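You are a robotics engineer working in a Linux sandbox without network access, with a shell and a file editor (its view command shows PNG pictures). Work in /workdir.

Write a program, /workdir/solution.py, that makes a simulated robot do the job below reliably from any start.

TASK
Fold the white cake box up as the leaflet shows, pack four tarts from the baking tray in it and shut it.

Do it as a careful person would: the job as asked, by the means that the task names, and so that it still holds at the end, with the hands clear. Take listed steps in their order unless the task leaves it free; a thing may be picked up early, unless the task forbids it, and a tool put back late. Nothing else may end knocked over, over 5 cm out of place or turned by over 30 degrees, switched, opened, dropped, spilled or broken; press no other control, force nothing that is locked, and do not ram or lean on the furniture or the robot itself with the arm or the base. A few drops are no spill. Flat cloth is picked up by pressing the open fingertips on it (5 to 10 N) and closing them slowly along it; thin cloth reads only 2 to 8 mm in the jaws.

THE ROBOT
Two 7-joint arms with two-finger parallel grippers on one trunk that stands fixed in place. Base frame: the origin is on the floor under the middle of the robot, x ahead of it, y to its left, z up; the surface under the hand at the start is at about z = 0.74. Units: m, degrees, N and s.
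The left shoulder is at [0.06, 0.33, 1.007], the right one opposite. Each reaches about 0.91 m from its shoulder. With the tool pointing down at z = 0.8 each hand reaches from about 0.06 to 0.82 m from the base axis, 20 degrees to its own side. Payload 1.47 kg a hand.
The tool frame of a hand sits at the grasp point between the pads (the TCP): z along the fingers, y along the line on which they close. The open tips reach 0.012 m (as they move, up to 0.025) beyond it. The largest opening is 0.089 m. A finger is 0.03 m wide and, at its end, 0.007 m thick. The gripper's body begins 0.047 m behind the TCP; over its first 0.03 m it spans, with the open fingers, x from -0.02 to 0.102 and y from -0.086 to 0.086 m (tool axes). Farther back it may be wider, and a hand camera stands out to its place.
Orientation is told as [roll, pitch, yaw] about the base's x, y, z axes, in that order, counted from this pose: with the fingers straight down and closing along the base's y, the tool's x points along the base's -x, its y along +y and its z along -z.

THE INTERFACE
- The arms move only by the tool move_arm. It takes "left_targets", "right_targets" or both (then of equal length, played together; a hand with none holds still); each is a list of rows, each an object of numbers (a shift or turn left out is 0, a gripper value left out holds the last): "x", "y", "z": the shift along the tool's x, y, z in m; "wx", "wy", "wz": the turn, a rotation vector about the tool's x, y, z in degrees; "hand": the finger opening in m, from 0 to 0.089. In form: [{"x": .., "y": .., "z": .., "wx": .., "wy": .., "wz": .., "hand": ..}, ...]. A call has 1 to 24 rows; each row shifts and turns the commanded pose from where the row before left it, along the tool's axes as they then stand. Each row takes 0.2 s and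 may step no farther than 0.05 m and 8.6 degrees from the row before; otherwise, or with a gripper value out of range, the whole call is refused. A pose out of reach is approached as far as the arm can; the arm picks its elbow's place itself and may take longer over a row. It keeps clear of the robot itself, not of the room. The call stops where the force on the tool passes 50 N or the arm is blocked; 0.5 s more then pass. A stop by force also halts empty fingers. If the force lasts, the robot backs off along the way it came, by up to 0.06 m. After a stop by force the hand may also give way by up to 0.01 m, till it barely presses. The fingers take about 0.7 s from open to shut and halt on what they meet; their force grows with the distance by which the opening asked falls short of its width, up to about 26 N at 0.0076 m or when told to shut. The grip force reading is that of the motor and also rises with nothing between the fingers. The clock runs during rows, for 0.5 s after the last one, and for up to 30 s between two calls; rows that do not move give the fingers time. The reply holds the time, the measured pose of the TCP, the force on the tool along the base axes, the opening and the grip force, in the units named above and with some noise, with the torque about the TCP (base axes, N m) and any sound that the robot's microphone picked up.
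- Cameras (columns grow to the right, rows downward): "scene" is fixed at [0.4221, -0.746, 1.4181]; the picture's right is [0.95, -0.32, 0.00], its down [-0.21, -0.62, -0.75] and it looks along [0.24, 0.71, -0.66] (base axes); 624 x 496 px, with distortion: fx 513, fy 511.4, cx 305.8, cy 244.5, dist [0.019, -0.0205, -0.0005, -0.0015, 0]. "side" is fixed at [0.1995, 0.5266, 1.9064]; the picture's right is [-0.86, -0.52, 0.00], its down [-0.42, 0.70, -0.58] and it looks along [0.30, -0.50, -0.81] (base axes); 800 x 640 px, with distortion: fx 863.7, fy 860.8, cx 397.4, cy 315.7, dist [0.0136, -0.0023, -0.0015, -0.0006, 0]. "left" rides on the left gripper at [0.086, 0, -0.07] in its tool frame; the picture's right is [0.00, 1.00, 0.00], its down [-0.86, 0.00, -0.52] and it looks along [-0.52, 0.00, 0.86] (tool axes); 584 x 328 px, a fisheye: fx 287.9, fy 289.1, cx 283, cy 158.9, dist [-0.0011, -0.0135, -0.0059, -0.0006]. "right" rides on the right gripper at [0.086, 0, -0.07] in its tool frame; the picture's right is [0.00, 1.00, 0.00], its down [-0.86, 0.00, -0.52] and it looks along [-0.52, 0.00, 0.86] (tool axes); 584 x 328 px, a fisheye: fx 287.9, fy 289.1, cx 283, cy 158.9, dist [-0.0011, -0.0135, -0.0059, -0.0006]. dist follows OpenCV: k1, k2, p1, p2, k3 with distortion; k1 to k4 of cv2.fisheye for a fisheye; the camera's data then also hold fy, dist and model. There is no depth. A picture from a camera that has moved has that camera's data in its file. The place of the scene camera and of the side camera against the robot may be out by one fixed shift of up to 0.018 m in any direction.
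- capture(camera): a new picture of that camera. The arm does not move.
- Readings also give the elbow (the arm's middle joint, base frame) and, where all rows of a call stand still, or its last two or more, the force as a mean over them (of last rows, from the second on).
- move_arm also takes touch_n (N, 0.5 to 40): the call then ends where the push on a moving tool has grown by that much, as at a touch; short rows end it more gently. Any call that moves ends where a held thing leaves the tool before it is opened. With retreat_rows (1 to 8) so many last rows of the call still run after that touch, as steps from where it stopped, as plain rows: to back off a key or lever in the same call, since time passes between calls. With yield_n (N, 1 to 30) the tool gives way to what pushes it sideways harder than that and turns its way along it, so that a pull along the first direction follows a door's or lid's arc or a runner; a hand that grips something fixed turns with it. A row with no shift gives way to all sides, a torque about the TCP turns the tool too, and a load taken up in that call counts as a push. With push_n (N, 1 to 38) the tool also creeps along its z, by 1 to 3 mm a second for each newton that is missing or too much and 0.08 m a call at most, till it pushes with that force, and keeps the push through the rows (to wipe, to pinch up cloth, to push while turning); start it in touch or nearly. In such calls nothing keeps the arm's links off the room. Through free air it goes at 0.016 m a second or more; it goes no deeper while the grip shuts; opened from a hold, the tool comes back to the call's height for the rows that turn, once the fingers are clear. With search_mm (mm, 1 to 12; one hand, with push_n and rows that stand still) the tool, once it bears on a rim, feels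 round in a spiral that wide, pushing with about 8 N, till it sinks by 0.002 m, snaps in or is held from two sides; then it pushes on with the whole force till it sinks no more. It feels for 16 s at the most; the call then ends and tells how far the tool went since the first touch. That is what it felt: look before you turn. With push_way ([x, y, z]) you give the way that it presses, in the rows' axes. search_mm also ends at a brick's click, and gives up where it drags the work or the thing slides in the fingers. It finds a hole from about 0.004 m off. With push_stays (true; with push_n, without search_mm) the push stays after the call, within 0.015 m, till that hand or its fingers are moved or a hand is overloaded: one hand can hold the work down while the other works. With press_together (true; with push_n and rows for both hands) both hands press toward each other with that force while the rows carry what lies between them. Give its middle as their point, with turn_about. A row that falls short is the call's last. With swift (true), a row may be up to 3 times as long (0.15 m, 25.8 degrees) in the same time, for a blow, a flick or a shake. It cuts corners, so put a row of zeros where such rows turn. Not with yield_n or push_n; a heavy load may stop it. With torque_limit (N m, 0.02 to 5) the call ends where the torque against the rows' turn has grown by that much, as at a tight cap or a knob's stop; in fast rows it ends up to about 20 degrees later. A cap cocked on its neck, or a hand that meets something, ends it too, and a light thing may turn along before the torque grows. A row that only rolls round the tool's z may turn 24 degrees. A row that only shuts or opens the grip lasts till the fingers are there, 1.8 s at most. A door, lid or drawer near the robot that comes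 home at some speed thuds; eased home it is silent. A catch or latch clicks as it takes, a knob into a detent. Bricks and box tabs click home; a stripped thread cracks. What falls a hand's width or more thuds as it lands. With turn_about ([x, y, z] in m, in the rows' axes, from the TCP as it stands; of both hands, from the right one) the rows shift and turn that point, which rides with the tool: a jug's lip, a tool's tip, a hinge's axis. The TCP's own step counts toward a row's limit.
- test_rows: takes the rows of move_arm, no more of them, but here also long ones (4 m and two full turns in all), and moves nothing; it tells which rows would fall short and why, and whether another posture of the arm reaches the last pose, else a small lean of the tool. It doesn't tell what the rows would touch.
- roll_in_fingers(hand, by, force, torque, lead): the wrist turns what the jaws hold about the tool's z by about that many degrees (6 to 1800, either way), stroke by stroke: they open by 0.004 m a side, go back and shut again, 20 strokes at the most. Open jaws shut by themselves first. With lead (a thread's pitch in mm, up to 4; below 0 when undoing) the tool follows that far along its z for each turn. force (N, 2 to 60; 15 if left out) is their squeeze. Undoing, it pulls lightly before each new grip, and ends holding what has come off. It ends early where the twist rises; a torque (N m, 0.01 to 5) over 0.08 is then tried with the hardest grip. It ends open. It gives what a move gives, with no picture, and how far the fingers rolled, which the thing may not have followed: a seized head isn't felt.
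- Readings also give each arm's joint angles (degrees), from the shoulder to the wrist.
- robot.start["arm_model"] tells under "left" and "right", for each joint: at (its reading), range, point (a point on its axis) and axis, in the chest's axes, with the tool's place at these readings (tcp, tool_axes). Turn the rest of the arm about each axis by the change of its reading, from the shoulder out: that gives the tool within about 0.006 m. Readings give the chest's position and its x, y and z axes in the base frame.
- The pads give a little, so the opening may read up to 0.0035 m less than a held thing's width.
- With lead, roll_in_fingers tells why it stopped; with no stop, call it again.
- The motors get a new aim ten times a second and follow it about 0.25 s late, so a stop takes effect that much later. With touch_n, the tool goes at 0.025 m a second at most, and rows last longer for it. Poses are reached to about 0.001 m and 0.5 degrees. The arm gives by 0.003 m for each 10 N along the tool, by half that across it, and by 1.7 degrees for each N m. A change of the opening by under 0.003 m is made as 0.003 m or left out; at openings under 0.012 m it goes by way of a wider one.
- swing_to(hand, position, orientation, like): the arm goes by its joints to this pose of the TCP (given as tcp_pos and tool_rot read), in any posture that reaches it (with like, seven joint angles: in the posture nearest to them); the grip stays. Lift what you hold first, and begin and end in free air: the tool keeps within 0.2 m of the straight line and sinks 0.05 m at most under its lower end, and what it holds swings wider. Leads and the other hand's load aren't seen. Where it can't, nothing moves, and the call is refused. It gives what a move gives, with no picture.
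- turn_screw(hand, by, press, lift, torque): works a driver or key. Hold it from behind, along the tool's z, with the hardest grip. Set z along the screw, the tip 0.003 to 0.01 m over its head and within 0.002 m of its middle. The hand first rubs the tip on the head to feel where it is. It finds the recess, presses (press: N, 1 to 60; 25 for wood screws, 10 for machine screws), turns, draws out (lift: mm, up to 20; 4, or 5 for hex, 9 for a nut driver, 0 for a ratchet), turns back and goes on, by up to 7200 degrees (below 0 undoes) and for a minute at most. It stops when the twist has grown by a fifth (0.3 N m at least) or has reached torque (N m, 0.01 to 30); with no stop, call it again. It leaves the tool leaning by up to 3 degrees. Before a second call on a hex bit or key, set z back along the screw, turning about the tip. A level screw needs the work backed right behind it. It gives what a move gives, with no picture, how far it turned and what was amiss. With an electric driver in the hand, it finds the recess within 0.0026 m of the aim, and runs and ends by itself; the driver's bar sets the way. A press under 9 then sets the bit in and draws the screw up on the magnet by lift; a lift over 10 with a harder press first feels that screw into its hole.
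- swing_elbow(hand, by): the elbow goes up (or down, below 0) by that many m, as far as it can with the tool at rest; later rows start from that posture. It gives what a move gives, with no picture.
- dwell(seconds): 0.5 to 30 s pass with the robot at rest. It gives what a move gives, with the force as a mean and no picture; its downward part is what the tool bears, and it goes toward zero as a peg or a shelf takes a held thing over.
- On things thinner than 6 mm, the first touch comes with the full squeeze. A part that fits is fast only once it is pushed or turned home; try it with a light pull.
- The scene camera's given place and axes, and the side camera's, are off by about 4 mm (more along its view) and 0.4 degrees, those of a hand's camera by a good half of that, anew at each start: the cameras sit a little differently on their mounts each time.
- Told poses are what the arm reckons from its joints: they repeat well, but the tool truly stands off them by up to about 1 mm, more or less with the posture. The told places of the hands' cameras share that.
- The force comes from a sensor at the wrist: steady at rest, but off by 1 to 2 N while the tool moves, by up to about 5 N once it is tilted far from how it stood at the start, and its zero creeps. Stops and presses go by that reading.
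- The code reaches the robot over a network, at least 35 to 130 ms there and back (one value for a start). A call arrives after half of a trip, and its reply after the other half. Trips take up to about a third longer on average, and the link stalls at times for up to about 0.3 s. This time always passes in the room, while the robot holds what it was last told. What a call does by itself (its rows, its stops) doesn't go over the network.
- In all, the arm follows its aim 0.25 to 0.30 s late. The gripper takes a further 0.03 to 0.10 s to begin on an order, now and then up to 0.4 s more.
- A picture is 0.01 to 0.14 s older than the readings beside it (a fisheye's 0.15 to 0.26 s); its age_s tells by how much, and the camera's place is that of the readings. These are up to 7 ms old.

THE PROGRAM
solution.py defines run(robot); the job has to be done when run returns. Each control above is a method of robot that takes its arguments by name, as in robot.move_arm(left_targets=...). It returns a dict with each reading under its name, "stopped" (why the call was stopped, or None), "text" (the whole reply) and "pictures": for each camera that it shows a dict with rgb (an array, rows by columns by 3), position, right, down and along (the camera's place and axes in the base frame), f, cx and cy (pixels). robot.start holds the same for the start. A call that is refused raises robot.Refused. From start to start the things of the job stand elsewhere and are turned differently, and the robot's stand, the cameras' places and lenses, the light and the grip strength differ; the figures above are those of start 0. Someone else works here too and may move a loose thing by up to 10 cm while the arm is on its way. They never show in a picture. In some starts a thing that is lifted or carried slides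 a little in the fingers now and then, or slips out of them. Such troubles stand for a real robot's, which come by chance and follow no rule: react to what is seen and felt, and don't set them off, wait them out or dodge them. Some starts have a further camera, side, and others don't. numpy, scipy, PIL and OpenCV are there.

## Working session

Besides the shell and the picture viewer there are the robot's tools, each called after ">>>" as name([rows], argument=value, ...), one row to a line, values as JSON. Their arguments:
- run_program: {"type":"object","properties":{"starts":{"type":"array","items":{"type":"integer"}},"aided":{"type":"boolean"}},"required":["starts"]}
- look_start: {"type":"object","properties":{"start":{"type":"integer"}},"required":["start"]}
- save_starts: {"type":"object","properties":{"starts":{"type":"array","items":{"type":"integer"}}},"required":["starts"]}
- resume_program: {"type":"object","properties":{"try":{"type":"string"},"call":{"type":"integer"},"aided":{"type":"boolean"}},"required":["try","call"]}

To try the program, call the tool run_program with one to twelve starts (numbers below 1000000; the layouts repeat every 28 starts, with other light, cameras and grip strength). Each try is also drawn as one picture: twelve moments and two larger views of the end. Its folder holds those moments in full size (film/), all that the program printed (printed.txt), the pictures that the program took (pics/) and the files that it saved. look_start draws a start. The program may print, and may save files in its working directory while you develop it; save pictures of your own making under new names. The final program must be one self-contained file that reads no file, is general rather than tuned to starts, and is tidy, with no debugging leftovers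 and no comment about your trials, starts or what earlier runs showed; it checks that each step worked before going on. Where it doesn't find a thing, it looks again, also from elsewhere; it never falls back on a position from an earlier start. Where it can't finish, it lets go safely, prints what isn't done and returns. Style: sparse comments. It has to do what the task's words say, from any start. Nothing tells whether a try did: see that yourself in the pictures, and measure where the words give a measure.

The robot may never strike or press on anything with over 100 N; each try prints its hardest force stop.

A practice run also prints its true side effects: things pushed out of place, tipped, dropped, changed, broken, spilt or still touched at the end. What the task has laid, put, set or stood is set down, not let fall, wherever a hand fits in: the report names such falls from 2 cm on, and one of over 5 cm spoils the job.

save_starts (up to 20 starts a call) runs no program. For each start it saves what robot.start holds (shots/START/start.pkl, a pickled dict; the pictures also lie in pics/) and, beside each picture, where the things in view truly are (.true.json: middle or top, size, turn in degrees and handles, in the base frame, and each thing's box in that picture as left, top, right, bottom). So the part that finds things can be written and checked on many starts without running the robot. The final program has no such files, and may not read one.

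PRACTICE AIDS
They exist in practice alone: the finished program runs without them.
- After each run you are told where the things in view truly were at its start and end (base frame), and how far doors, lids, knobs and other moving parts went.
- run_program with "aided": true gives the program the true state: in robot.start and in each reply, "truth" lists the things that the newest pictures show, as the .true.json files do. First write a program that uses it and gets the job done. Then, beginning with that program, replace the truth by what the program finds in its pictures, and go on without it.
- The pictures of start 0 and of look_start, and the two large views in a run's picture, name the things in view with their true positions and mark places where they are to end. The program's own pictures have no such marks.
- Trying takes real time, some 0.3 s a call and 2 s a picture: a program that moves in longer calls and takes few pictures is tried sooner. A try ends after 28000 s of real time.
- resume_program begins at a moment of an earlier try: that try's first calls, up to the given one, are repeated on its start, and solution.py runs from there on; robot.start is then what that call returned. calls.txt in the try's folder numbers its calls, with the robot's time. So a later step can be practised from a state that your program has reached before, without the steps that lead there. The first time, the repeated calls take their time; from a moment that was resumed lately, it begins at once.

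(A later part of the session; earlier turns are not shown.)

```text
truly, at the start (base frame, m): white cake box middle [0.68, -0.206, 0.737], turned 163.0 degrees; tart middle [0.652, 0.077, 0.753], turned 134.0 degrees; white cake box inside top [0.679, -0.208, 0.739], turned 163.0 degrees; tart middle [0.741, 0.084, 0.753], turned 94.0 degrees; tart middle [0.645, 0.167, 0.753], turned -146.0 degrees; tart middle [0.734, 0.174, 0.753], turned 174.0 degrees; white cake box right side middle [0.581, -0.175, 0.737], turned to 0.0 degrees (shut 90.0, open 0.0); white cake box right back ear middle [0.549, -0.278, 0.737], turned to 0.0 degrees (shut 90.0, open 0.0); white cake box back wall middle [0.647, -0.31, 0.737], turned to -0.0 degrees (shut 90.0, open 0.0); white cake box right front ear middle [0.614, -0.07, 0.737], turned to -0.0 degrees (shut 90.0, open 0.0); white cake box front wall middle [0.712, -0.103, 0.737], turned to -0.0 degrees (shut 90.0, open 0.0); white cake box wall top middle [0.72, -0.079, 0.737], turned to -0.0 degrees (shut 90.0, open 0.0); white cake box left side middle [0.778, -0.237, 0.737], turned to 0.0 degrees (shut 90.0, open 0.0); white cake box inner wall middle [0.727, -0.056, 0.737], turned to 0.0 degrees (shut 90.0, open 0.0); white cake box left back ear middle [0.746, -0.34, 0.737], turned to 0.0 degrees (shut 90.0, open 0.0); white cake box right lid wing middle [0.526, -0.383, 0.737], turned to 0.0 degrees (shut 90.0, open 0.0)
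truly, at the end (base frame, m): white cake box middle [0.456, -0.103, 0.737], turned -180.0 degrees; tart middle [0.424, -0.137, 0.752], turned 135.0 degrees; white cake box inside top [0.456, -0.105, 0.739], turned -180.0 degrees; tart middle [0.489, -0.139, 0.752], turned -145.0 degrees; tart middle [0.422, -0.073, 0.752], turned 154.0 degrees; white cake box wall top middle [0.456, -0.02, 0.78], turned to 89.0 degrees (shut 90.0, open 0.0); white cake box lid middle [0.456, -0.11, 0.78], turned to 92.9 degrees (shut 90.0, open 0.0); white cake box lid flap middle [0.456, -0.028, 0.763], turned to 86.5 degrees (shut 90.0, open 0.0); white cake box back wall middle [0.457, -0.191, 0.759], turned to 87.0 degrees (shut 90.0, open 0.0); white cake box front wall middle [0.456, -0.016, 0.759], turned to 89.3 degrees (shut 90.0, open 0.0); white cake box inner wall middle [0.456, -0.024, 0.759], turned to 90.1 degrees (shut 90.0, open 0.0); white cake box left front ear middle [0.511, -0.02, 0.759], turned to 89.5 degrees (shut 90.0, open 0.0); white cake box right back ear middle [0.399, -0.187, 0.759], turned to 89.3 degrees (shut 90.0, open 0.0); white cake box right front ear middle [0.401, -0.02, 0.759], turned to 89.5 degrees (shut 90.0, open 0.0); white cake box left back ear middle [0.514, -0.187, 0.759], turned to 89.3 degrees (shut 90.0, open 0.0); white cake box right lid wing middle [0.38, -0.108, 0.764], turned to 91.0 degrees (shut 90.0, open 0.0)
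truly, parts that move: white cake box right side turns from 90 (shut) to 0 (open) degrees: 0 at the start, 0 to 137.3 on the way, 89.1 at the end; white cake box right back ear turns from 90 (shut) to 0 (open) degrees: 0 at the start, -5.7 to 169.2 on the way, 89.3 at the end; white cake box back wall turns from 90 (shut) to 0 (open) degrees: -0 at the start, -1.8 to 90.6 on the way, 87 at the end; white cake box right front ear turns from 90 (shut) to 0 (open) degrees: -0 at the start, -5.7 to 146.3 on the way, 89.5 at the end; white cake box front wall turns from 90 (shut) to 0 (open) degrees: -0 at the start, -0 to 90.7 on the way, 89.3 at the end; white cake box wall top turns from 90 (shut) to 0 (open) degrees: -0 at the start, -0.1 to 99 on the way, 89 at the end; white cake box left side turns from 90 (shut) to 0 (open) degrees: 0 at the start, 0 to 134.5 on the way, 89.1 at the end; white cake box inner wall turns from 90 (shut) to 0 (open) degrees: 0 at the start, 0 to 107.8 on the way, 90.1 at the end
The box is folded, holds four tarts and is shut.

start 5009: the program ran to its end; ended at 654 s after 421 calls; force stops 0; side effects: none; picture: runs/073_start5009/film.png
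truly, at the start (base frame, m): white cake box middle [0.64, -0.181, 0.739], turned -172.0 degrees; tart middle [0.528, 0.128, 0.754], turned -102.0 degrees; white cake box inside top [0.64, -0.183, 0.74], turned -172.0 degrees; tart middle [0.595, 0.068, 0.754], turned 178.0 degrees; tart middle [0.655, 0.135, 0.754], turned 138.0 degrees; tart middle [0.588, 0.195, 0.754], turned -142.0 degrees; white cake box right side middle [0.537, -0.195, 0.739], turned to 0.0 degrees (shut 90.0, open 0.0); white cake box right front ear middle [0.523, -0.086, 0.739], turned to -0.0 degrees (shut 90.0, open 0.0); baking tray middle [0.591, 0.132, 0.741], turned 138.0 degrees; white cake box right back ear middle [0.552, -0.302, 0.739], turned to 0.0 degrees (shut 90.0, open 0.0); white cake box front wall middle [0.625, -0.074, 0.739], turned to -0.0 degrees (shut 90.0, open 0.0); white cake box wall top middle [0.622, -0.05, 0.739], turned to -0.0 degrees (shut 90.0, open 0.0); white cake box back wall middle [0.654, -0.289, 0.739], turned to -0.0 degrees (shut 90.0, open 0.0); white cake box inner wall middle [0.618, -0.025, 0.739], turned to 0.0 degrees (shut 90.0, open 0.0); white cake box right lid wing middle [0.576, -0.406, 0.739], turned to 0.0 degrees (shut 90.0, open 0.0); yellow napkin middle [0.605, 0.433, 0.753], its own corners [[0.486, 0.47, 0.741], [0.528, 0.386, 0.738], [0.668, 0.341, 0.74], [0.632, 0.493, 0.741]], 33% lying open
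truly, at the end (base frame, m): white cake box middle [0.457, -0.103, 0.739], turned -180.0 degrees; tart middle [0.425, -0.139, 0.753], turned -103.0 degrees; white cake box inside top [0.457, -0.105, 0.74], turned -180.0 degrees; tart middle [0.489, -0.139, 0.753], turned 178.0 degrees; tart middle [0.424, -0.071, 0.753], turned -142.0 degrees; tart middle [0.491, -0.072, 0.753], turned 139.0 degrees; white cake box wall top middle [0.456, -0.02, 0.782], turned to 90.0 degrees (shut 90.0, open 0.0); white cake box lid middle [0.457, -0.11, 0.781], turned to 93.0 degrees (shut 90.0, open 0.0); white cake box lid flap middle [0.456, -0.028, 0.764], turned to 86.4 degrees (shut 90.0, open 0.0); white cake box back wall middle [0.457, -0.191, 0.76], turned to 87.0 degrees (shut 90.0, open 0.0); white cake box front wall middle [0.456, -0.016, 0.76], turned to 89.3 degrees (shut 90.0, open 0.0); white cake box inner wall middle [0.456, -0.023, 0.76], turned to 89.1 degrees (shut 90.0, open 0.0); white cake box left back ear middle [0.514, -0.186, 0.76], turned to 89.3 degrees (shut 90.0, open 0.0); white cake box right back ear middle [0.4, -0.187, 0.76], turned to 89.3 degrees (shut 90.0, open 0.0); white cake box left front ear middle [0.511, -0.019, 0.76], turned to 89.5 degrees (shut 90.0, open 0.0); white cake box right front ear middle [0.402, -0.02, 0.76], turned to 89.5 degrees (shut 90.0, open 0.0)
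truly, parts that move: white cake box right side turns from 90 (shut) to 0 (open) degrees: 0 at the start, 0 to 137.7 on the way, 89.3 at the end; white cake box right front ear turns from 90 (shut) to 0 (open) degrees: -0 at the start, -6.5 to 145.2 on the way, 89.5 at the end; white cake box right back ear turns from 90 (shut) to 0 (open) degrees: 0 at the start, -6.5 to 169.9 on the way, 89.3 at the end; white cake box front wall turns from 90 (shut) to 0 (open) degrees: -0 at the start, -0 to 90.6 on the way, 89.3 at the end; white cake box wall top turns from 90 (shut) to 0 (open) degrees: -0 at the start, -0.1 to 98.9 on the way, 90 at the end; white cake box back wall turns from 90 (shut) to 0 (open) degrees: -0 at the start, -2.1 to 90.6 on the way, 87 at the end; white cake box inner wall turns from 90 (shut) to 0 (open) degrees: 0 at the start, 0 to 108.3 on the way, 89.1 at the end; white cake box right lid wing turns from 90 (shut) to 0 (open) degrees: 0 at the start, 0 to 172 on the way, 90.7 at the end
The box is folded, holds four tarts and is shut.

start 5010: the program ran to its end; ended at 666 s after 419 calls; force stops 0; side effects: none; picture: runs/073_start5010/film.png
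truly, at the start (base frame, m): white cake box middle [0.613, -0.1, 0.744], turned -173.0 degrees; tart middle [0.596, 0.184, 0.76], turned -4.0 degrees; white cake box inside top [0.614, -0.102, 0.746], turned -173.0 degrees; tart middle [0.586, 0.273, 0.76], turned -84.0 degrees; tart middle [0.685, 0.194, 0.76], turned 36.0 degrees; tart middle [0.675, 0.283, 0.76], turned -44.0 degrees; white cake box right front ear middle [0.498, -0.002, 0.744], turned to -0.0 degrees (shut 90.0, open 0.0); white cake box right side middle [0.511, -0.112, 0.744], turned to 0.0 degrees (shut 90.0, open 0.0); white cake box front wall middle [0.601, 0.008, 0.744], turned to -0.0 degrees (shut 90.0, open 0.0); white cake box right back ear middle [0.523, -0.218, 0.744], turned to 0.0 degrees (shut 90.0, open 0.0); white cake box wall top middle [0.598, 0.032, 0.744], turned to -0.0 degrees (shut 90.0, open 0.0); white cake box inner wall middle [0.595, 0.057, 0.744], turned to 0.0 degrees (shut 90.0, open 0.0); baking tray middle [0.635, 0.234, 0.747], turned -84.0 degrees; white cake box back wall middle [0.626, -0.207, 0.744], turned to -0.0 degrees (shut 90.0, open 0.0)
truly, at the end (base frame, m): white cake box middle [0.456, -0.103, 0.744], turned 180.0 degrees; tart middle [0.423, -0.14, 0.759], turned -5.0 degrees; white cake box inside top [0.456, -0.105, 0.746], turned 180.0 degrees; tart middle [0.488, -0.139, 0.759], turned 36.0 degrees; tart middle [0.424, -0.071, 0.759], turned -84.0 degrees; tart middle [0.489, -0.072, 0.759], turned -44.0 degrees; white cake box wall top middle [0.457, -0.02, 0.787], turned to 89.6 degrees (shut 90.0, open 0.0); white cake box lid middle [0.456, -0.111, 0.787], turned to 93.1 degrees (shut 90.0, open 0.0); white cake box lid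 flap middle [0.457, -0.028, 0.77], turned to 86.3 degrees (shut 90.0, open 0.0); white cake box back wall middle [0.455, -0.191, 0.766], turned to 87.1 degrees (shut 90.0, open 0.0); white cake box front wall middle [0.457, -0.017, 0.766], turned to 89.3 degrees (shut 90.0, open 0.0); white cake box inner wall middle [0.457, -0.024, 0.766], turned to 89.5 degrees (shut 90.0, open 0.0); white cake box right back ear middle [0.398, -0.186, 0.766], turned to 89.3 degrees (shut 90.0, open 0.0); white cake box right front ear middle [0.402, -0.02, 0.766], turned to 89.5 degrees (shut 90.0, open 0.0); white cake box left front ear middle [0.511, -0.02, 0.766], turned to 89.5 degrees (shut 90.0, open 0.0); white cake box left back ear middle [0.513, -0.187, 0.766], turned to 89.3 degrees (shut 90.0, open 0.0)
truly, parts that move: white cake box right front ear turns from 90 (shut) to 0 (open) degrees: -0 at the start, -5 to 144.5 on the way, 89.5 at the end; white cake box right side turns from 90 (shut) to 0 (open) degrees: 0 at the start, 0 to 137 on the way, 89.3 at the end; white cake box front wall turns from 90 (shut) to 0 (open) degrees: -0 at the start, -0 to 90.7 on the way, 89.3 at the end; white cake box right back ear turns from 90 (shut) to 0 (open) degrees: 0 at the start, -5 to 171 on the way, 89.3 at the end; white cake box wall top turns from 90 (shut) to 0 (open) degrees: -0 at the start, -0 to 98.8 on the way, 89.6 at the end; white cake box inner wall turns from 90 (shut) to 0 (open) degrees: 0 at the start, 0 to 108.6 on the way, 89.5 at the end; white cake box back wall turns from 90 (shut) to 0 (open) degrees: -0 at the start, -2.1 to 90.6 on the way, 87.1 at the end; white cake box right lid wing turns from 90 (shut) to 0 (open) degrees: 0 at the start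, 0 to 172 on the way, 91 at the end
The box is folded, holds four tarts and is shut.

start 5011: the program ran to its end; ended at 688 s after 435 calls; force stops 0; side effects: none; picture: runs/073_start5011/film.png
truly, at the start (base frame, m): white cake box middle [0.674, -0.151, 0.742], turned 143.0 degrees; tart middle [0.734, 0.277, 0.757], turned -171.0 degrees; white cake box inside top [0.673, -0.153, 0.743], turned 143.0 degrees; tart middle [0.649, 0.248, 0.757], turned -131.0 degrees; tart middle [0.763, 0.192, 0.757], turned 109.0 degrees; tart middle [0.678, 0.163, 0.757], turned 149.0 degrees; white cake box right back ear middle [0.527, -0.175, 0.742], turned to 0.0 degrees (shut 90.0, open 0.0); white cake box right side middle [0.592, -0.089, 0.742], turned to 0.0 degrees (shut 90.0, open 0.0); white cake box right lid wing middle [0.47, -0.266, 0.742], turned to 0.0 degrees (shut 90.0, open 0.0); white cake box back wall middle [0.608, -0.238, 0.742], turned to -0.0 degrees (shut 90.0, open 0.0); white cake box lid middle [0.546, -0.32, 0.742], turned to 0.0 degrees (shut 90.0, open 0.0); white cake box right front ear middle [0.658, -0.001, 0.742], turned to -0.0 degrees (shut 90.0, open 0.0); white cake box lid flap middle [0.487, -0.398, 0.742], turned to 0.0 degrees (shut 90.0, open 0.0); white cake box front wall middle [0.739, -0.065, 0.742], turned to -0.0 degrees (shut 90.0, open 0.0); white cake box left back ear middle [0.691, -0.299, 0.742], turned to 0.0 degrees (shut 90.0, open 0.0); white cake box wall top middle [0.754, -0.045, 0.742], turned to -0.0 degrees (shut 90.0, open 0.0)
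truly, at the end (base frame, m): white cake box middle [0.456, -0.104, 0.742], turned 180.0 degrees; tart middle [0.423, -0.141, 0.756], turned 148.0 degrees; white cake box inside top [0.456, -0.105, 0.743], turned 180.0 degrees; tart middle [0.49, -0.14, 0.756], turned -133.0 degrees; tart middle [0.423, -0.074, 0.756], turned 169.0 degrees; tart middle [0.489, -0.074, 0.756], turned -171.0 degrees; white cake box wall top middle [0.456, -0.02, 0.785], turned to 88.4 degrees (shut 90.0, open 0.0); white cake box lid middle [0.456, -0.111, 0.785], turned to 92.9 degrees (shut 90.0, open 0.0); white cake box lid flap middle [0.456, -0.028, 0.767], turned to 86.5 degrees (shut 90.0, open 0.0); white cake box back wall middle [0.456, -0.191, 0.763], turned to 87.0 degrees (shut 90.0, open 0.0); white cake box front wall middle [0.456, -0.017, 0.763], turned to 89.3 degrees (shut 90.0, open 0.0); white cake box inner wall middle [0.456, -0.024, 0.764], turned to 90.6 degrees (shut 90.0, open 0.0); white cake box right back ear middle [0.398, -0.187, 0.763], turned to 89.3 degrees (shut 90.0, open 0.0); white cake box left back ear middle [0.513, -0.187, 0.763], turned to 89.3 degrees (shut 90.0, open 0.0); white cake box left front ear middle [0.511, -0.02, 0.764], turned to 89.5 degrees (shut 90.0, open 0.0); white cake box right front ear middle [0.401, -0.02, 0.764], turned to 89.5 degrees (shut 90.0, open 0.0)
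truly, parts that move: white cake box right back ear turns from 90 (shut) to 0 (open) degrees: 0 at the start, -5.4 to 171.3 on the way, 89.3 at the end; white cake box right side turns from 90 (shut) to 0 (open) degrees: 0 at the start, 0 to 137.2 on the way, 89 at the end; white cake box right lid wing turns from 90 (shut) to 0 (open) degrees: 0 at the start, -0.1 to 172 on the way, 91.7 at the end; white cake box back wall turns from 90 (shut) to 0 (open) degrees: -0 at the start, -2 to 90.6 on the way, 87 at the end; white cake box lid turns from 90 (shut) to 0 (open) degrees: 0 at the start, -0.8 to 92.9 on the way, 92.9 at the end; white cake box right front ear turns from 90 (shut) to 0 (open) degrees: -0 at the start, -5.4 to 145.7 on the way, 89.5 at the end; white cake box lid flap turns from 90 (shut) to 0 (open) degrees: 0 at the start, -9.6 to 107.9 on the way, 86.5 at the end; white cake box front wall turns from 90 (shut) to 0 (open) degrees: -0 at the start, -0 to 90.7 on the way, 89.3 at the end
The box is folded, holds four tarts and is shut.
```

```bash
cd /workdir && cmp solution.py final_073.py && echo same && wc solution.py && ls runs | tail -15 && ls runs/073_start5008 && cat runs/073_start5008/printed.txt | tail -30 && ls runs/073_start5008/pics | tail -40
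```

```text
same
 1408  7387 65362 solution.py
072_start1007
072_start1024
072_start1026
073_start5000
073_start5001
073_start5002
073_start5003
073_start5004
073_start5005
073_start5006
073_start5007
073_start5008
073_start5009
073_start5010
073_start5011
calls.txt
film
film.png
pics
printed.txt
solution.py
The box is folded, holds four tarts and is shut.
414_right.json
414_right.png
415_left.json
415_left.png
417_left.json
417_left.png
420_left.json
420_left.png
428_left.json
428_left.png
429_left.json
429_left.png
430_right.json
430_right.png
436_left.json
436_left.png
437_right.json
437_right.png
438_left.json
438_left.png
440_left.json
440_left.png
441_right.json
441_right.png
451_left.json
451_left.png
452_right.json
452_right.png
476_left.json
476_left.png
477_right.json
477_right.png
479_left.json
479_left.png
480_right.json
480_right.png
481_left.json
481_left.png
482_right.json
482_right.png
```

View /workdir/runs/073_start5008/film.png

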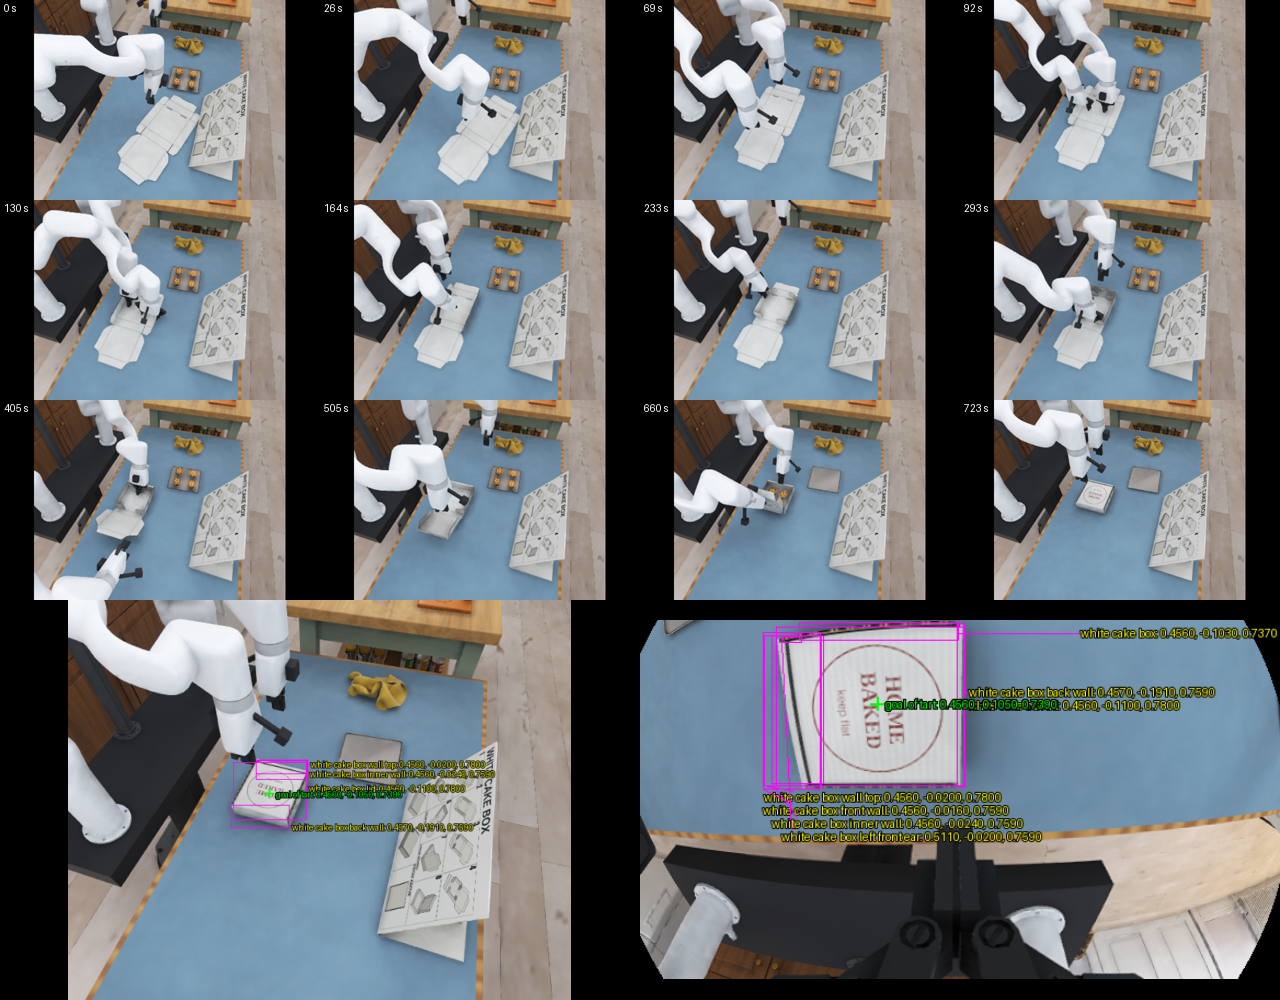

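```bash
cd /workdir && ls runs/073_start5008/pics | grep png | tr '\n' ' '; ls runs/073_start5008/film; cat M
```

```text
000_left.png 000_right.png 000_scene.png 000_side.png 008_left.png 009_right.png 012_left.png 019_left.png 020_right.png 030_left.png 031_right.png 034_left.png 035_right.png 045_left.png 046_right.png 048_left.png 049_right.png 052_left.png 053_right.png 056_left.png 057_right.png 063_left.png 064_right.png 078_left.png 079_right.png 089_left.png 090_right.png 093_left.png 094_right.png 100_left.png 101_right.png 115_left.png 116_right.png 125_left.png 126_right.png 129_left.png 130_right.png 144_left.png 145_right.png 147_left.png 148_right.png 163_left.png 164_right.png 167_left.png 168_right.png 177_left.png 178_right.png 181_left.png 182_right.png 193_left.png 194_right.png 196_left.png 197_right.png 204_left.png 205_right.png 211_left.png 212_right.png 240_left.png 241_right.png 249_left.png 250_right.png 253_left.png 254_right.png 264_left.png 265_right.png 267_left.png 268_right.png 273_left.png 274_right.png 300_left.png 301_right.png 304_left.png 305_right.png 327_left.png 328_right.png 329_left.png 330_right.png 333_left.png 334_right.png 335_left.png 338_left.png 341_left.png 348_left.png 349_left.png 350_right.png 357_left.png 358_right.png 359_left.png 361_left.png 364_left.png 371_left.png 372_left.png 373_right.png 380_left.png 381_right.png 382_left.png 384_left.png 387_left.png 394_left.png 395_left.png 396_right.png 403_left.png 404_right.png 405_left.png 407_left.png 410_left.png 413_left.png 414_right.png 415_left.png 417_left.png 420_left.png 428_left.png 429_left.png 430_right.png 436_left.png 437_right.png 438_left.png 440_left.png 441_right.png 451_left.png 452_right.png 476_left.png 477_right.png 479_left.png 480_right.png 481_left.png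 482_right.png 00_0s.png
01_26s.png
02_69s.png
03_92s.png
04_130s.png
05_164s.png
06_233s.png
07_293s.png
08_405s.png
09_505s.png
10_660s.png
11_723s.png
#!/usr/bin/env python3
import sys,glob,cv2,numpy as np
d=sorted(glob.glob('/workdir/runs/*'))[-1]
a=sys.argv[1:]
if a and a[0].startswith('@'): d=glob.glob('/workdir/runs/'+a[0][1:]+'*')[0]; a=a[1:]
fs=[]
for n in a: fs+=sorted(glob.glob(f'{d}/pics/{n}*.png'))+sorted(glob.glob(f'{d}/{n}*.png'))
ims=[]
for f in fs:
    im=cv2.imread(f); s=584/im.shape[1]; im=cv2.resize(im,None,fx=s,fy=s); cv2.putText(im,f.split('/')[-1],(5,15),0,0.5,(0,0,255)); ims.append(im)
n=2 if len(ims)<5 else 3
while len(ims)%n: ims.append(ims[-1]*0)
rows=[]
for i in range(0,len(ims),n):
    h=max(x.shape[0] for x in ims[i:i+n]); rows.append(np.hstack([np.pad(x,((0,h-x.shape[0]),(0,0),(0,0))) for x in ims[i:i+n]]))
cv2.imwrite('/workdir/v/m.png',np.vstack(rows))
```

```bash
cd /workdir && sed -n 1,480p solution.py
```

```text
"""Folds the white cake box, packs four tarts in it and shuts it.

Lengths are in mm and angles in degrees. The box frame lies on the table under the middle
of the box's floor, with y toward the lid and z up.
"""
import re
from collections import namedtuple
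from itertools import permutations

import cv2
import numpy as np
from scipy.spatial.transform import Rotation

LEFT, RIGHT = HANDS = ('left', 'right')
FINGERS_DOWN = np.diag([-1.0, 1.0, -1.0])
UP = np.array([0.0, 0.0, 1.0])
WIDE = 89.0
SHOULDER = {LEFT: np.array([60.0, 330.0, 0.0]), RIGHT: np.array([60.0, -330.0, 0.0])}
LEAST_BEARING = {LEFT: 125.0, RIGHT: -165.0}
ELBOW_UP = [70, -20, -40, 120, -15, 70, -145]
ROWS = 24
FLAT = np.array([1.0, 1.0, 0.0])


class Failure(Exception):
    """A step could not be done."""


def sin(angle):
    return np.sin(np.radians(angle))


def cos(angle):
    return np.cos(np.radians(angle))


def wrap(angle):
    return (angle + 180.0) % 360.0 - 180.0


def bearing(way):
    return np.degrees(np.arctan2(way[1], way[0]))


def distance(a, b):
    """The distance of two points as seen from above."""
    return np.hypot(a[0] - b[0], a[1] - b[1])


def near(point, others, reach):
    return any(distance(point, other) < reach for other in others)


def turn(axis, angle):
    return Rotation.from_rotvec(np.radians(angle) * np.asarray(axis, float)).as_matrix()


def attitude(camera, lean=0.0, toward=0.0):
    """Tool axes with the camera at one bearing and the wrist leaning toward another."""
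    return turn([-sin(toward), cos(toward), 0], lean) @ turn(UP, camera - 180) @ FINGERS_DOWN


def tip_depth(width):
    """How far the fingertips reach beyond the TCP."""
    return np.interp(width, [0, 15, 30, 45, 60, 75, 89], [24.3, 25, 24.8, 23.5, 21, 17.2, 12])


class Frame:
    """An upright frame on the table."""

    def __init__(self, origin, yaw):
        self.origin = np.array(origin, float)
        self.yaw = float(yaw)
        self.axes = turn(UP, yaw)

    def world(self, points):
        return np.asarray(points, float) @ self.axes.T + self.origin

    def local(self, points):
        return (np.asarray(points, float) - self.origin) @ self.axes

    def at(self, x, y, yaw=0.0):
        return Frame(self.world([x, y, 0]), self.yaw + yaw)

    def attitude(self, camera, lean=0.0, toward=0.0):
        return self.axes @ attitude(camera, lean, toward)


class Pose:
    """A hand's state: the point between its fingertips, its axes and its opening."""

    def __init__(self, tip, axes, width=0.0):
        self.tip = np.array(tip, float)
        self.axes = axes
        self.width = float(width)

    @property
    def tcp(self):
        return self.tip - self.axes[:, 2] * tip_depth(self.width)

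    def shifted(self, shift):
        return Pose(self.tip + shift, self.axes, self.width)

    def opened(self, width):
        return Pose(self.tip, self.axes, width)

    def turned(self, pivot, axis, angle):
        spin = turn(axis, angle)
        return Pose(pivot + spin @ (self.tip - pivot), spin @ self.axes, self.width)

    def arc(self, pivot, axis, angle):
        angles = np.linspace(0, angle, int(abs(angle) / 5) + 2)[1:]
        return [self.turned(pivot, axis, a) for a in angles]

    def toward(self, other, part):
        spin = Rotation.from_matrix(self.axes.T @ other.axes).as_rotvec()
        return Pose(self.tip + part * (other.tip - self.tip),
                    self.axes @ Rotation.from_rotvec(part * spin).as_matrix(),
                    self.width + part * (other.width - self.width))


class Arms:
    """Moves the hands through absolute poses and keeps track of where they are aimed."""

    def __init__(self, robot):
        self.robot = robot
        self.reading = robot.dwell(seconds=0.5)
        self.aim = {}
        for hand in HANDS:
            self.aim[hand] = self.measured(hand, self.opening(hand))
        self.unsure = set(HANDS)
        self.clicks = 0

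    def measured(self, hand, width=None):
        width = self.aim[hand].width if width is None else np.clip(width, 0, WIDE)
        angles = self.reading[hand + '_tool_rot']
        axes = Rotation.from_euler('xyz', angles, degrees=True).as_matrix() @ FINGERS_DOWN
        tcp = 1000 * np.array(self.reading[hand + '_tcp_pos'])
        return Pose(tcp + axes[:, 2] * tip_depth(width), axes, width)

    def force(self, hand):
        return np.array(self.reading[hand + '_ft_force'])

    def opening(self, hand):
        return 1000 * self.reading[hand + '_grip_width']

    def rest(self, seconds=0.5):
        self.reading = self.robot.dwell(seconds=seconds)

    def pinches(self, hand):
        """Tells whether something keeps the shut fingers apart."""
        if self.aim[hand].width > 0.1 or self.opening(hand) < 1.5:
            return False
        self.rest()
        return self.opening(hand) >= 1.5

    def unwind(self, hand, tcp):
        """Brings an arm into its elbow-up posture, with the fingers down."""
        try:
            self.reading = self.robot.swing_to(hand=hand, position=[v / 1000 for v in tcp],
                                               orientation=[0, 0, 0], like=ELBOW_UP)
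        except self.robot.Refused:
            return False
        self.aim[hand] = self.measured(hand)
        return True

    def move(self, paths, step=40.0, still=0, way=None, carrying=False, **options):
        """Plays equally long lists of poses; tells whether they were played to the end."""
        poses = {hand: [self.aim[hand]] for hand in paths}
        for goals in zip(*paths.values()):
            legs = {hand: (poses[hand][-1], goal) for hand, goal in zip(paths, goals)}
            count = max(self._row_count(a, b, step) for a, b in legs.values())
            for hand, (a, b) in legs.items():
                poses[hand] += [a.toward(b, (i + 1) / count) for i in range(count)]
        poses = {hand: path[1:] + path[-1:] * still for hand, path in poses.items()}
        while any(poses.values()):
            rows = {}
            for hand, path in poses.items():
                rows[hand + '_targets'] = list(map(self._row, [self.aim[hand]] + path, path[:ROWS]))
                if way is not None:
                    options['push_way'] = (self.aim[hand].axes.T @ way).tolist()
            self.reading = self.robot.move_arm(**rows, **options)
            text = self.reading['text']
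            self.clicks += ''.join(re.findall('heard:.*', text)).count('click')
            cut = bool(self.reading['stopped']) or 'out of reach' in text
            for hand, path in poses.items():
                self.aim[hand] = path[:ROWS][-1]
                if cut or 'push_n' in options:
                    regripped = any('hand' in row for row in rows[hand + '_targets'])
                    self.aim[hand] = self.measured(hand, self.opening(hand) if regripped else None)
                    self.unsure.add(hand)
            if 'passed its limit' in text:
                raise Failure('a hand met something in its way')
            # Card that slides off a pad ends a call just as a lost load does.
            slid = re.search(r'stopped in row (\d+).*left the tool', text)
            if cut and (carrying or not slid):
                return False
            played = max(1, int(slid[1]) - 1) if cut else ROWS
            poses = {hand: path[played:] for hand, path in poses.items()}
        return True

    def fly(self, paths, step=40.0):
        """A move that ends in free air, where the reading corrects the reckoned aim."""
        self.move(paths, step, still=1)
        for last_try in (False, True):
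            for hand in paths:
                trust = 1.0 if hand in self.unsure else 0.4
                self.aim[hand] = self.aim[hand].toward(self.measured(hand), trust)
                self.unsure.discard(hand)
            short = max(np.linalg.norm(self.aim[hand].tip - path[-1].tip) for hand, path in paths.items())
            if short < (12 if last_try else 4):
                return
            if not last_try:
                self.move({hand: path[-1:] for hand, path in paths.items()}, min(step, 20), still=1)
        raise Failure('a place is out of reach')

    def travel(self, goals):
        """Flies to poses, each hand bowing to its own side and turning the way its wrist can."""
        paths = {}
        for hand, goal in goals.items():
            start = self.aim[hand]
            begin, end = ((bearing(p.axes[:, 1]) + 90 - LEAST_BEARING[hand]) % 360 for p in (start, goal))
            unturned = goal.turned(goal.tip, UP, begin - end)
            bow = min(40, 0.4 * distance(start.tip, goal.tip)) * np.sign(SHOULDER[hand]) * [0, 1, 0]
            paths[hand] = []
            for part in (1 / 3, 2 / 3):
                pose = start.toward(unturned, part).shifted(bow)
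                paths[hand].append(pose.turned(pose.tip, UP, part * (end - begin)))
            paths[hand].append(goal)
        self.fly(paths)

    def touch(self, hand, shift, force=3.0):
        return not self.move({hand: [self.aim[hand].shifted(shift)]}, step=2.0, touch_n=force)

    def push(self, hand, force, way, shift=(0, 0, 0), step=2.0, still=0, **options):
        return self.move({hand: [self.aim[hand].shifted(shift)]}, step, still, way,
                         push_n=force, **options)

    def relief(self, hand, force):
        """The shift that makes up for how far the arm splays when it presses down so hard."""
        inward = (SHOULDER[hand] - self.aim[hand].tip) * FLAT
        return 0.25 * force * inward / np.linalg.norm(inward)

    @staticmethod
    def _row_count(a, b, step):
        spin = np.degrees(Rotation.from_matrix(a.axes.T @ b.axes).magnitude())
        return int(np.ceil(max(1, np.linalg.norm(b.tip - a.tip) / step - 1e-6, spin / 8,
                               np.linalg.norm(b.tcp - a.tcp) / 42, abs(b.width - a.width) / 22)))

    @staticmethod
    def _row(a, b):
        shift = a.axes.T @ (b.tcp - a.tcp) / 1000
        spin = Rotation.from_matrix(a.axes.T @ b.axes).as_rotvec(degrees=True)
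        row = dict(zip(('x', 'y', 'z', 'wx', 'wy', 'wz'), [*shift.tolist(), *spin.tolist()]))
        if abs(b.width - a.width) > 1e-6:
            row['hand'] = float(np.clip(b.width, 0, WIDE)) / 1000
        return row


CARD = 2.8
HALF_X, HALF_Y, WALL = 81.6, 86.6, 43.0
EAR_Y, WING_X = 83.2, 77.2
LID_LENGTH = 163.0
SIDES = (1, -1)
WINGS = [('wing', side) for side in SIDES]
TART, TART_RIM, TART_GRIP = 53.0, 23.0, 46.5


def blank_panels():
    """The panels of the flat blank: parent, way from the crease outward, and outline."""

    def mirrored(*half):
        return [*half, *((-x, y) for x, y in reversed(half))]

    panels = {
        'floor': (None, (0, 1), mirrored((81.6, -86.6), (81.6, 86.6))),
        'front': ('floor', (0, -1), mirrored((83, -86.6), (83, -129.6))),
        'top': ('front', (0, -1), mirrored((80, -129.6), (80, -136.5))),
        'inner': ('top', (0, -1), mirrored((79.5, -136.5), (76, -178), (63, -178), (61, -181),
                                           (30, -181), (28, -178))),
        'back': ('floor', (0, 1), mirrored((82.5, 86.6), (82.5, 129.6))),
        'lid': ('back', (0, 1), mirrored((78, 129.6), (78, 292.6))),
        'flap': ('lid', (0, 1), mirrored((73, 292.6), (62, 327.5))),
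    }
    for s in SIDES:
        for name, parent, way, outline in (
                ('side', 'floor', (s, 0), [(81.6, -83.2), (124.6, -83.2), (124.6, 83.2), (81.6, 83.2)]),
                ('front ear', ('side', s), (0, -1),
                 [(84.6, -83.2), (122.8, -83.2), (122.8, -119), (113, -139.5), (84.6, -139.5)]),
                ('back ear', ('side', s), (0, 1),
                 [(84.6, 83.2), (122.8, 83.2), (122.8, 113), (113, 133), (84.6, 133)]),
                ('wing', 'lid', (s, 0),
                 [(77.2, 134), (91, 141), (99, 150), (111.8, 175), (111.8, 272), (77.2, 286)])):
            panels[name, s] = (parent, way, [(s * x, y) for x, y in outline])
    return panels


def outline_samples(outline, spacing=7.0):
    """Points along an outline with their tangents; corners come with no tangent."""
    corners = np.array([(x, y, CARD / 2) for x, y in outline])
    points, tangents = [], []
    for a, b in zip(corners, np.roll(corners, -1, axis=0)):
        length = np.linalg.norm(b - a)
        count = max(1, round(length / spacing))
        points += [a + (b - a) * i / count for i in range(count)]
        tangents += [(b - a) / length * (i > 0) for i in range(count)]
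    return np.array(points), np.array(tangents)


PANELS = blank_panels()
SAMPLES = {name: outline_samples(panel[2]) for name, panel in PANELS.items()}
PANEL_ENDS = np.cumsum([len(points) for points, _ in SAMPLES.values()])


def on_blank(point):
    return any(cv2.pointPolygonTest(np.float32(outline), tuple(point[:2]), True) > -4
               for _, _, outline in PANELS.values())


def card_shape(state):
    """Outline points, tangents and face normals of the card, placed and folded as in state."""
    placed = {None: (turn(UP, state['yaw']), np.array([state['x'], state['y'], state['z']]))}
    parts = []
    for name, (parent, way, _) in PANELS.items():
        points, tangents = SAMPLES[name]
        axes, origin = placed[parent]
        folded = axes @ turn([way[1], -way[0], 0], state[name])
        origin = origin + (axes - folded) @ points[0]
        placed[name] = folded, origin
        parts.append([points @ folded.T + origin, tangents @ folded.T,
                      np.broadcast_to(folded[:, 2], points.shape)])
    return np.concatenate(parts, axis=1)


def card_mask(state, project, size):
    points, _, normals = card_shape(state)
    mask = np.zeros(size, np.uint8)
    for layer in (-0.5, -0.17, 0.17, 0.5):
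        pixels = np.round(project(points + layer * CARD * normals) * 16).astype(np.int32)
        for outline in np.split(pixels, PANEL_ENDS[:-1]):
            cv2.fillPoly(mask, [outline], 1, shift=4)
    return mask


def lookup(image, pixels, outside=np.nan):
    pixels = np.asarray(pixels, np.float32)
    flat = pixels.reshape(len(pixels), -1, 2)
    values = cv2.remap(image.astype(np.float32, copy=False), flat, None, cv2.INTER_LINEAR,
                       borderValue=(outside,) * 3)
    return values.reshape(pixels.shape[:-1] + image.shape[2:])


def disc(radius):
    return cv2.getStructuringElement(cv2.MORPH_ELLIPSE, (2 * radius + 1,) * 2)


def slopes(image, blur):
    smooth = cv2.GaussianBlur(image.astype(np.float32), (0, 0), blur)
    return np.nan_to_num(np.dstack(np.gradient(smooth)))


def warmth_of(rgb):
    """Low on the mat, which is blue in light and shade; higher on card, and highest on pastry."""
    return np.log((rgb[..., 0] + 20) / (rgb[..., 2] + 20))


class View:
    """A picture of a hand's camera."""

    def __init__(self, hand, picture):
        self.hand = hand
        self.lens = picture
        self.rgb = cv2.GaussianBlur(np.asarray(picture['rgb'], np.float32), (0, 0), 0.7)
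        self.size = self.rgb.shape[:2]
        brightness = self.rgb.max(axis=2)
        dark = (brightness < 0.36 * np.percentile(brightness, 75)).astype(np.uint8)
        self.hidden = cv2.dilate(cv2.erode(dark, disc(4)), disc(7))
        self.warmth = warmth_of(self.rgb)
        self.warmth[self.hidden > 0] = np.nan

    def camera(self, state):
        axes = np.array([self.lens[key] for key in ('right', 'down', 'along')]).T
        mount = np.array([state[self.hand, i] for i in range(6)])
        return 1000 * np.array(self.lens['position']) + axes @ mount[:3], axes @ turn(mount[3:], 1)

    def project(self, state, points):
        place, axes = self.camera(state)
        seen = (points - place) @ axes
        aside = np.hypot(seen[..., 0], seen[..., 1]) + 1e-9
        angle = np.arctan2(aside, seen[..., 2])
        bent = angle * np.polyval([*self.lens['dist'][3::-1], 1], np.minimum(angle, 1.2) ** 2)
        scale, middle = [self.lens['f'], self.lens['fy']], [self.lens['cx'], self.lens['cy']]
        return seen[..., :2] * (bent / aside)[..., None] * scale + middle

    def hide(self, state, balls):
        place, _ = self.camera(state)
        ways = Rotation.create_group('I').apply([0.3, 0.1, 0.95])
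        for middle, radius in balls:
            pixels = self.project(state, middle + radius * ways)
            if np.linalg.norm(middle - place) > radius and np.ptp(pixels, axis=0).max() < 900:
                cv2.fillConvexPoly(self.hidden, cv2.convexHull(pixels.astype(np.int32)), 1)
        self.warmth[self.hidden > 0] = np.nan

    def edges(self, state, reach):
        """Looks across the card's expected silhouette for the step from card to mat."""
        points, tangents, normals = card_shape(state)
        pixels = self.project(state, points)
        along = self.project(state, points + tangents) - pixels
        scale = np.linalg.norm(along, axis=1)
        index = np.tile(np.flatnonzero(scale > 0.25), 2)
        along = along[index] / scale[index, None]
        along[len(index) // 2:] *= -1
        out = along[:, ::-1] * [1, -1]
        face = np.sum((self.project(state, points + CARD / 2 * normals) - pixels)[index] * out, axis=1)
        pixels = pixels[index] + abs(face)[:, None] * out
        mask = card_mask(state, lambda p: self.project(state, p), self.size)
        beyond = pixels[:, None] + np.array([2, 4, 6])[:, None] * out[:, None]
        free = lookup(mask | self.hidden, beyond, 1).max(axis=1) < 0.5
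        if not free.any():
            return None
        index, face, pixels, along, out = (a[free] for a in (index, face, pixels, along, out))
        steps = np.arange(-reach - 2, reach + 2.1, 0.25)
        lines = pixels[:, None] + steps[:, None] * out[:, None]
        warmth = np.mean([lookup(self.warmth, lines + a * along[:, None]) for a in (-2, 0, 2)], axis=0)
        drop = np.nan_to_num(warmth[:, :-16] + warmth[:, 4:-12] - warmth[:, 12:-4] - warmth[:, 16:]) / 2
        steps = steps[8:-8]
        best = np.argmax(drop * (1 - 0.3 * (steps / reach) ** 2), axis=1)
        found = (drop[np.arange(len(best)), best] > 0.06) & (abs(steps[best]) < reach)
        return Edges(index, np.sign(face)[:, None], out, pixels + steps[best, None] * out, found)


Edges = namedtuple('Edges', 'index face out pixels found')


def fit_card(views, state, doubts, reaches=(12, 8, 5, 3)):
    """Fits the entries of state that are in doubt; also gives the share of edges that agree."""
    keys = list(doubts)
    spread = np.array([doubts[key] for key in keys], float)
    prior = np.array([state[key] for key in keys], float)
    change = np.zeros(len(keys) + len(views))

    def changed(change):
        return {**state, **dict(zip(keys, prior + spread * change[:len(keys)]))}

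    def misses(change):
        guess = changed(change)
        points, _, normals = card_shape(guess)
        parts = []
        for view, edges, bloom in zip(views, seen, change[len(keys):]):
            if edges:
                pixels = view.project(guess, points[edges.index] + CARD / 2 * edges.face * normals[edges.index])
                parts.append(np.sum((pixels - edges.pixels) * edges.out, axis=1)[edges.found] + 0.3 * (1 + bloom))
        return np.concatenate(parts)

    for reach in reaches:
        seen = [view.edges(changed(change), reach) for view in views]
        if sum(edges.found.sum() for edges in seen if edges) < 15:
            return state, 0.0
        for _ in range(3):
            miss = misses(change)
            rates = np.array([misses(change + d) - miss for d in 0.01 * np.eye(len(change))]) / 0.01
            weights = 0.5 / (1 + (miss / (0.4 * reach)) ** 2) ** 2
            normal = rates * weights @ rates.T + np.eye(len(change))
            change -= np.linalg.solve(normal, rates * weights @ miss + change)
    expected = sum(len(edges.found) for edges in seen if edges)
    return changed(change), np.sum(abs(misses(change)) < 1.5) / max(expected, 60)


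def table_grid(middle, half, cell):
    steps = np.arange(-half, half + 1) * cell
    return np.asarray(middle) + np.dstack([*np.meshgrid(steps, steps), np.zeros((len(steps),) * 2)])


def search_card(views, state, span, turns):
    """Slides and turns the card's silhouette over the table to where it matches best."""
    cell, half = 4.0, 90
    middle = np.array([state['x'], state['y'], state['z']])
    grid = table_grid(middle, half + int(span / cell), cell)
    fields = []
    for view in views:
```

```bash
cd /workdir && ./M @073_start5008 428 429 430 436 437 438
```

```text
(no output)
```

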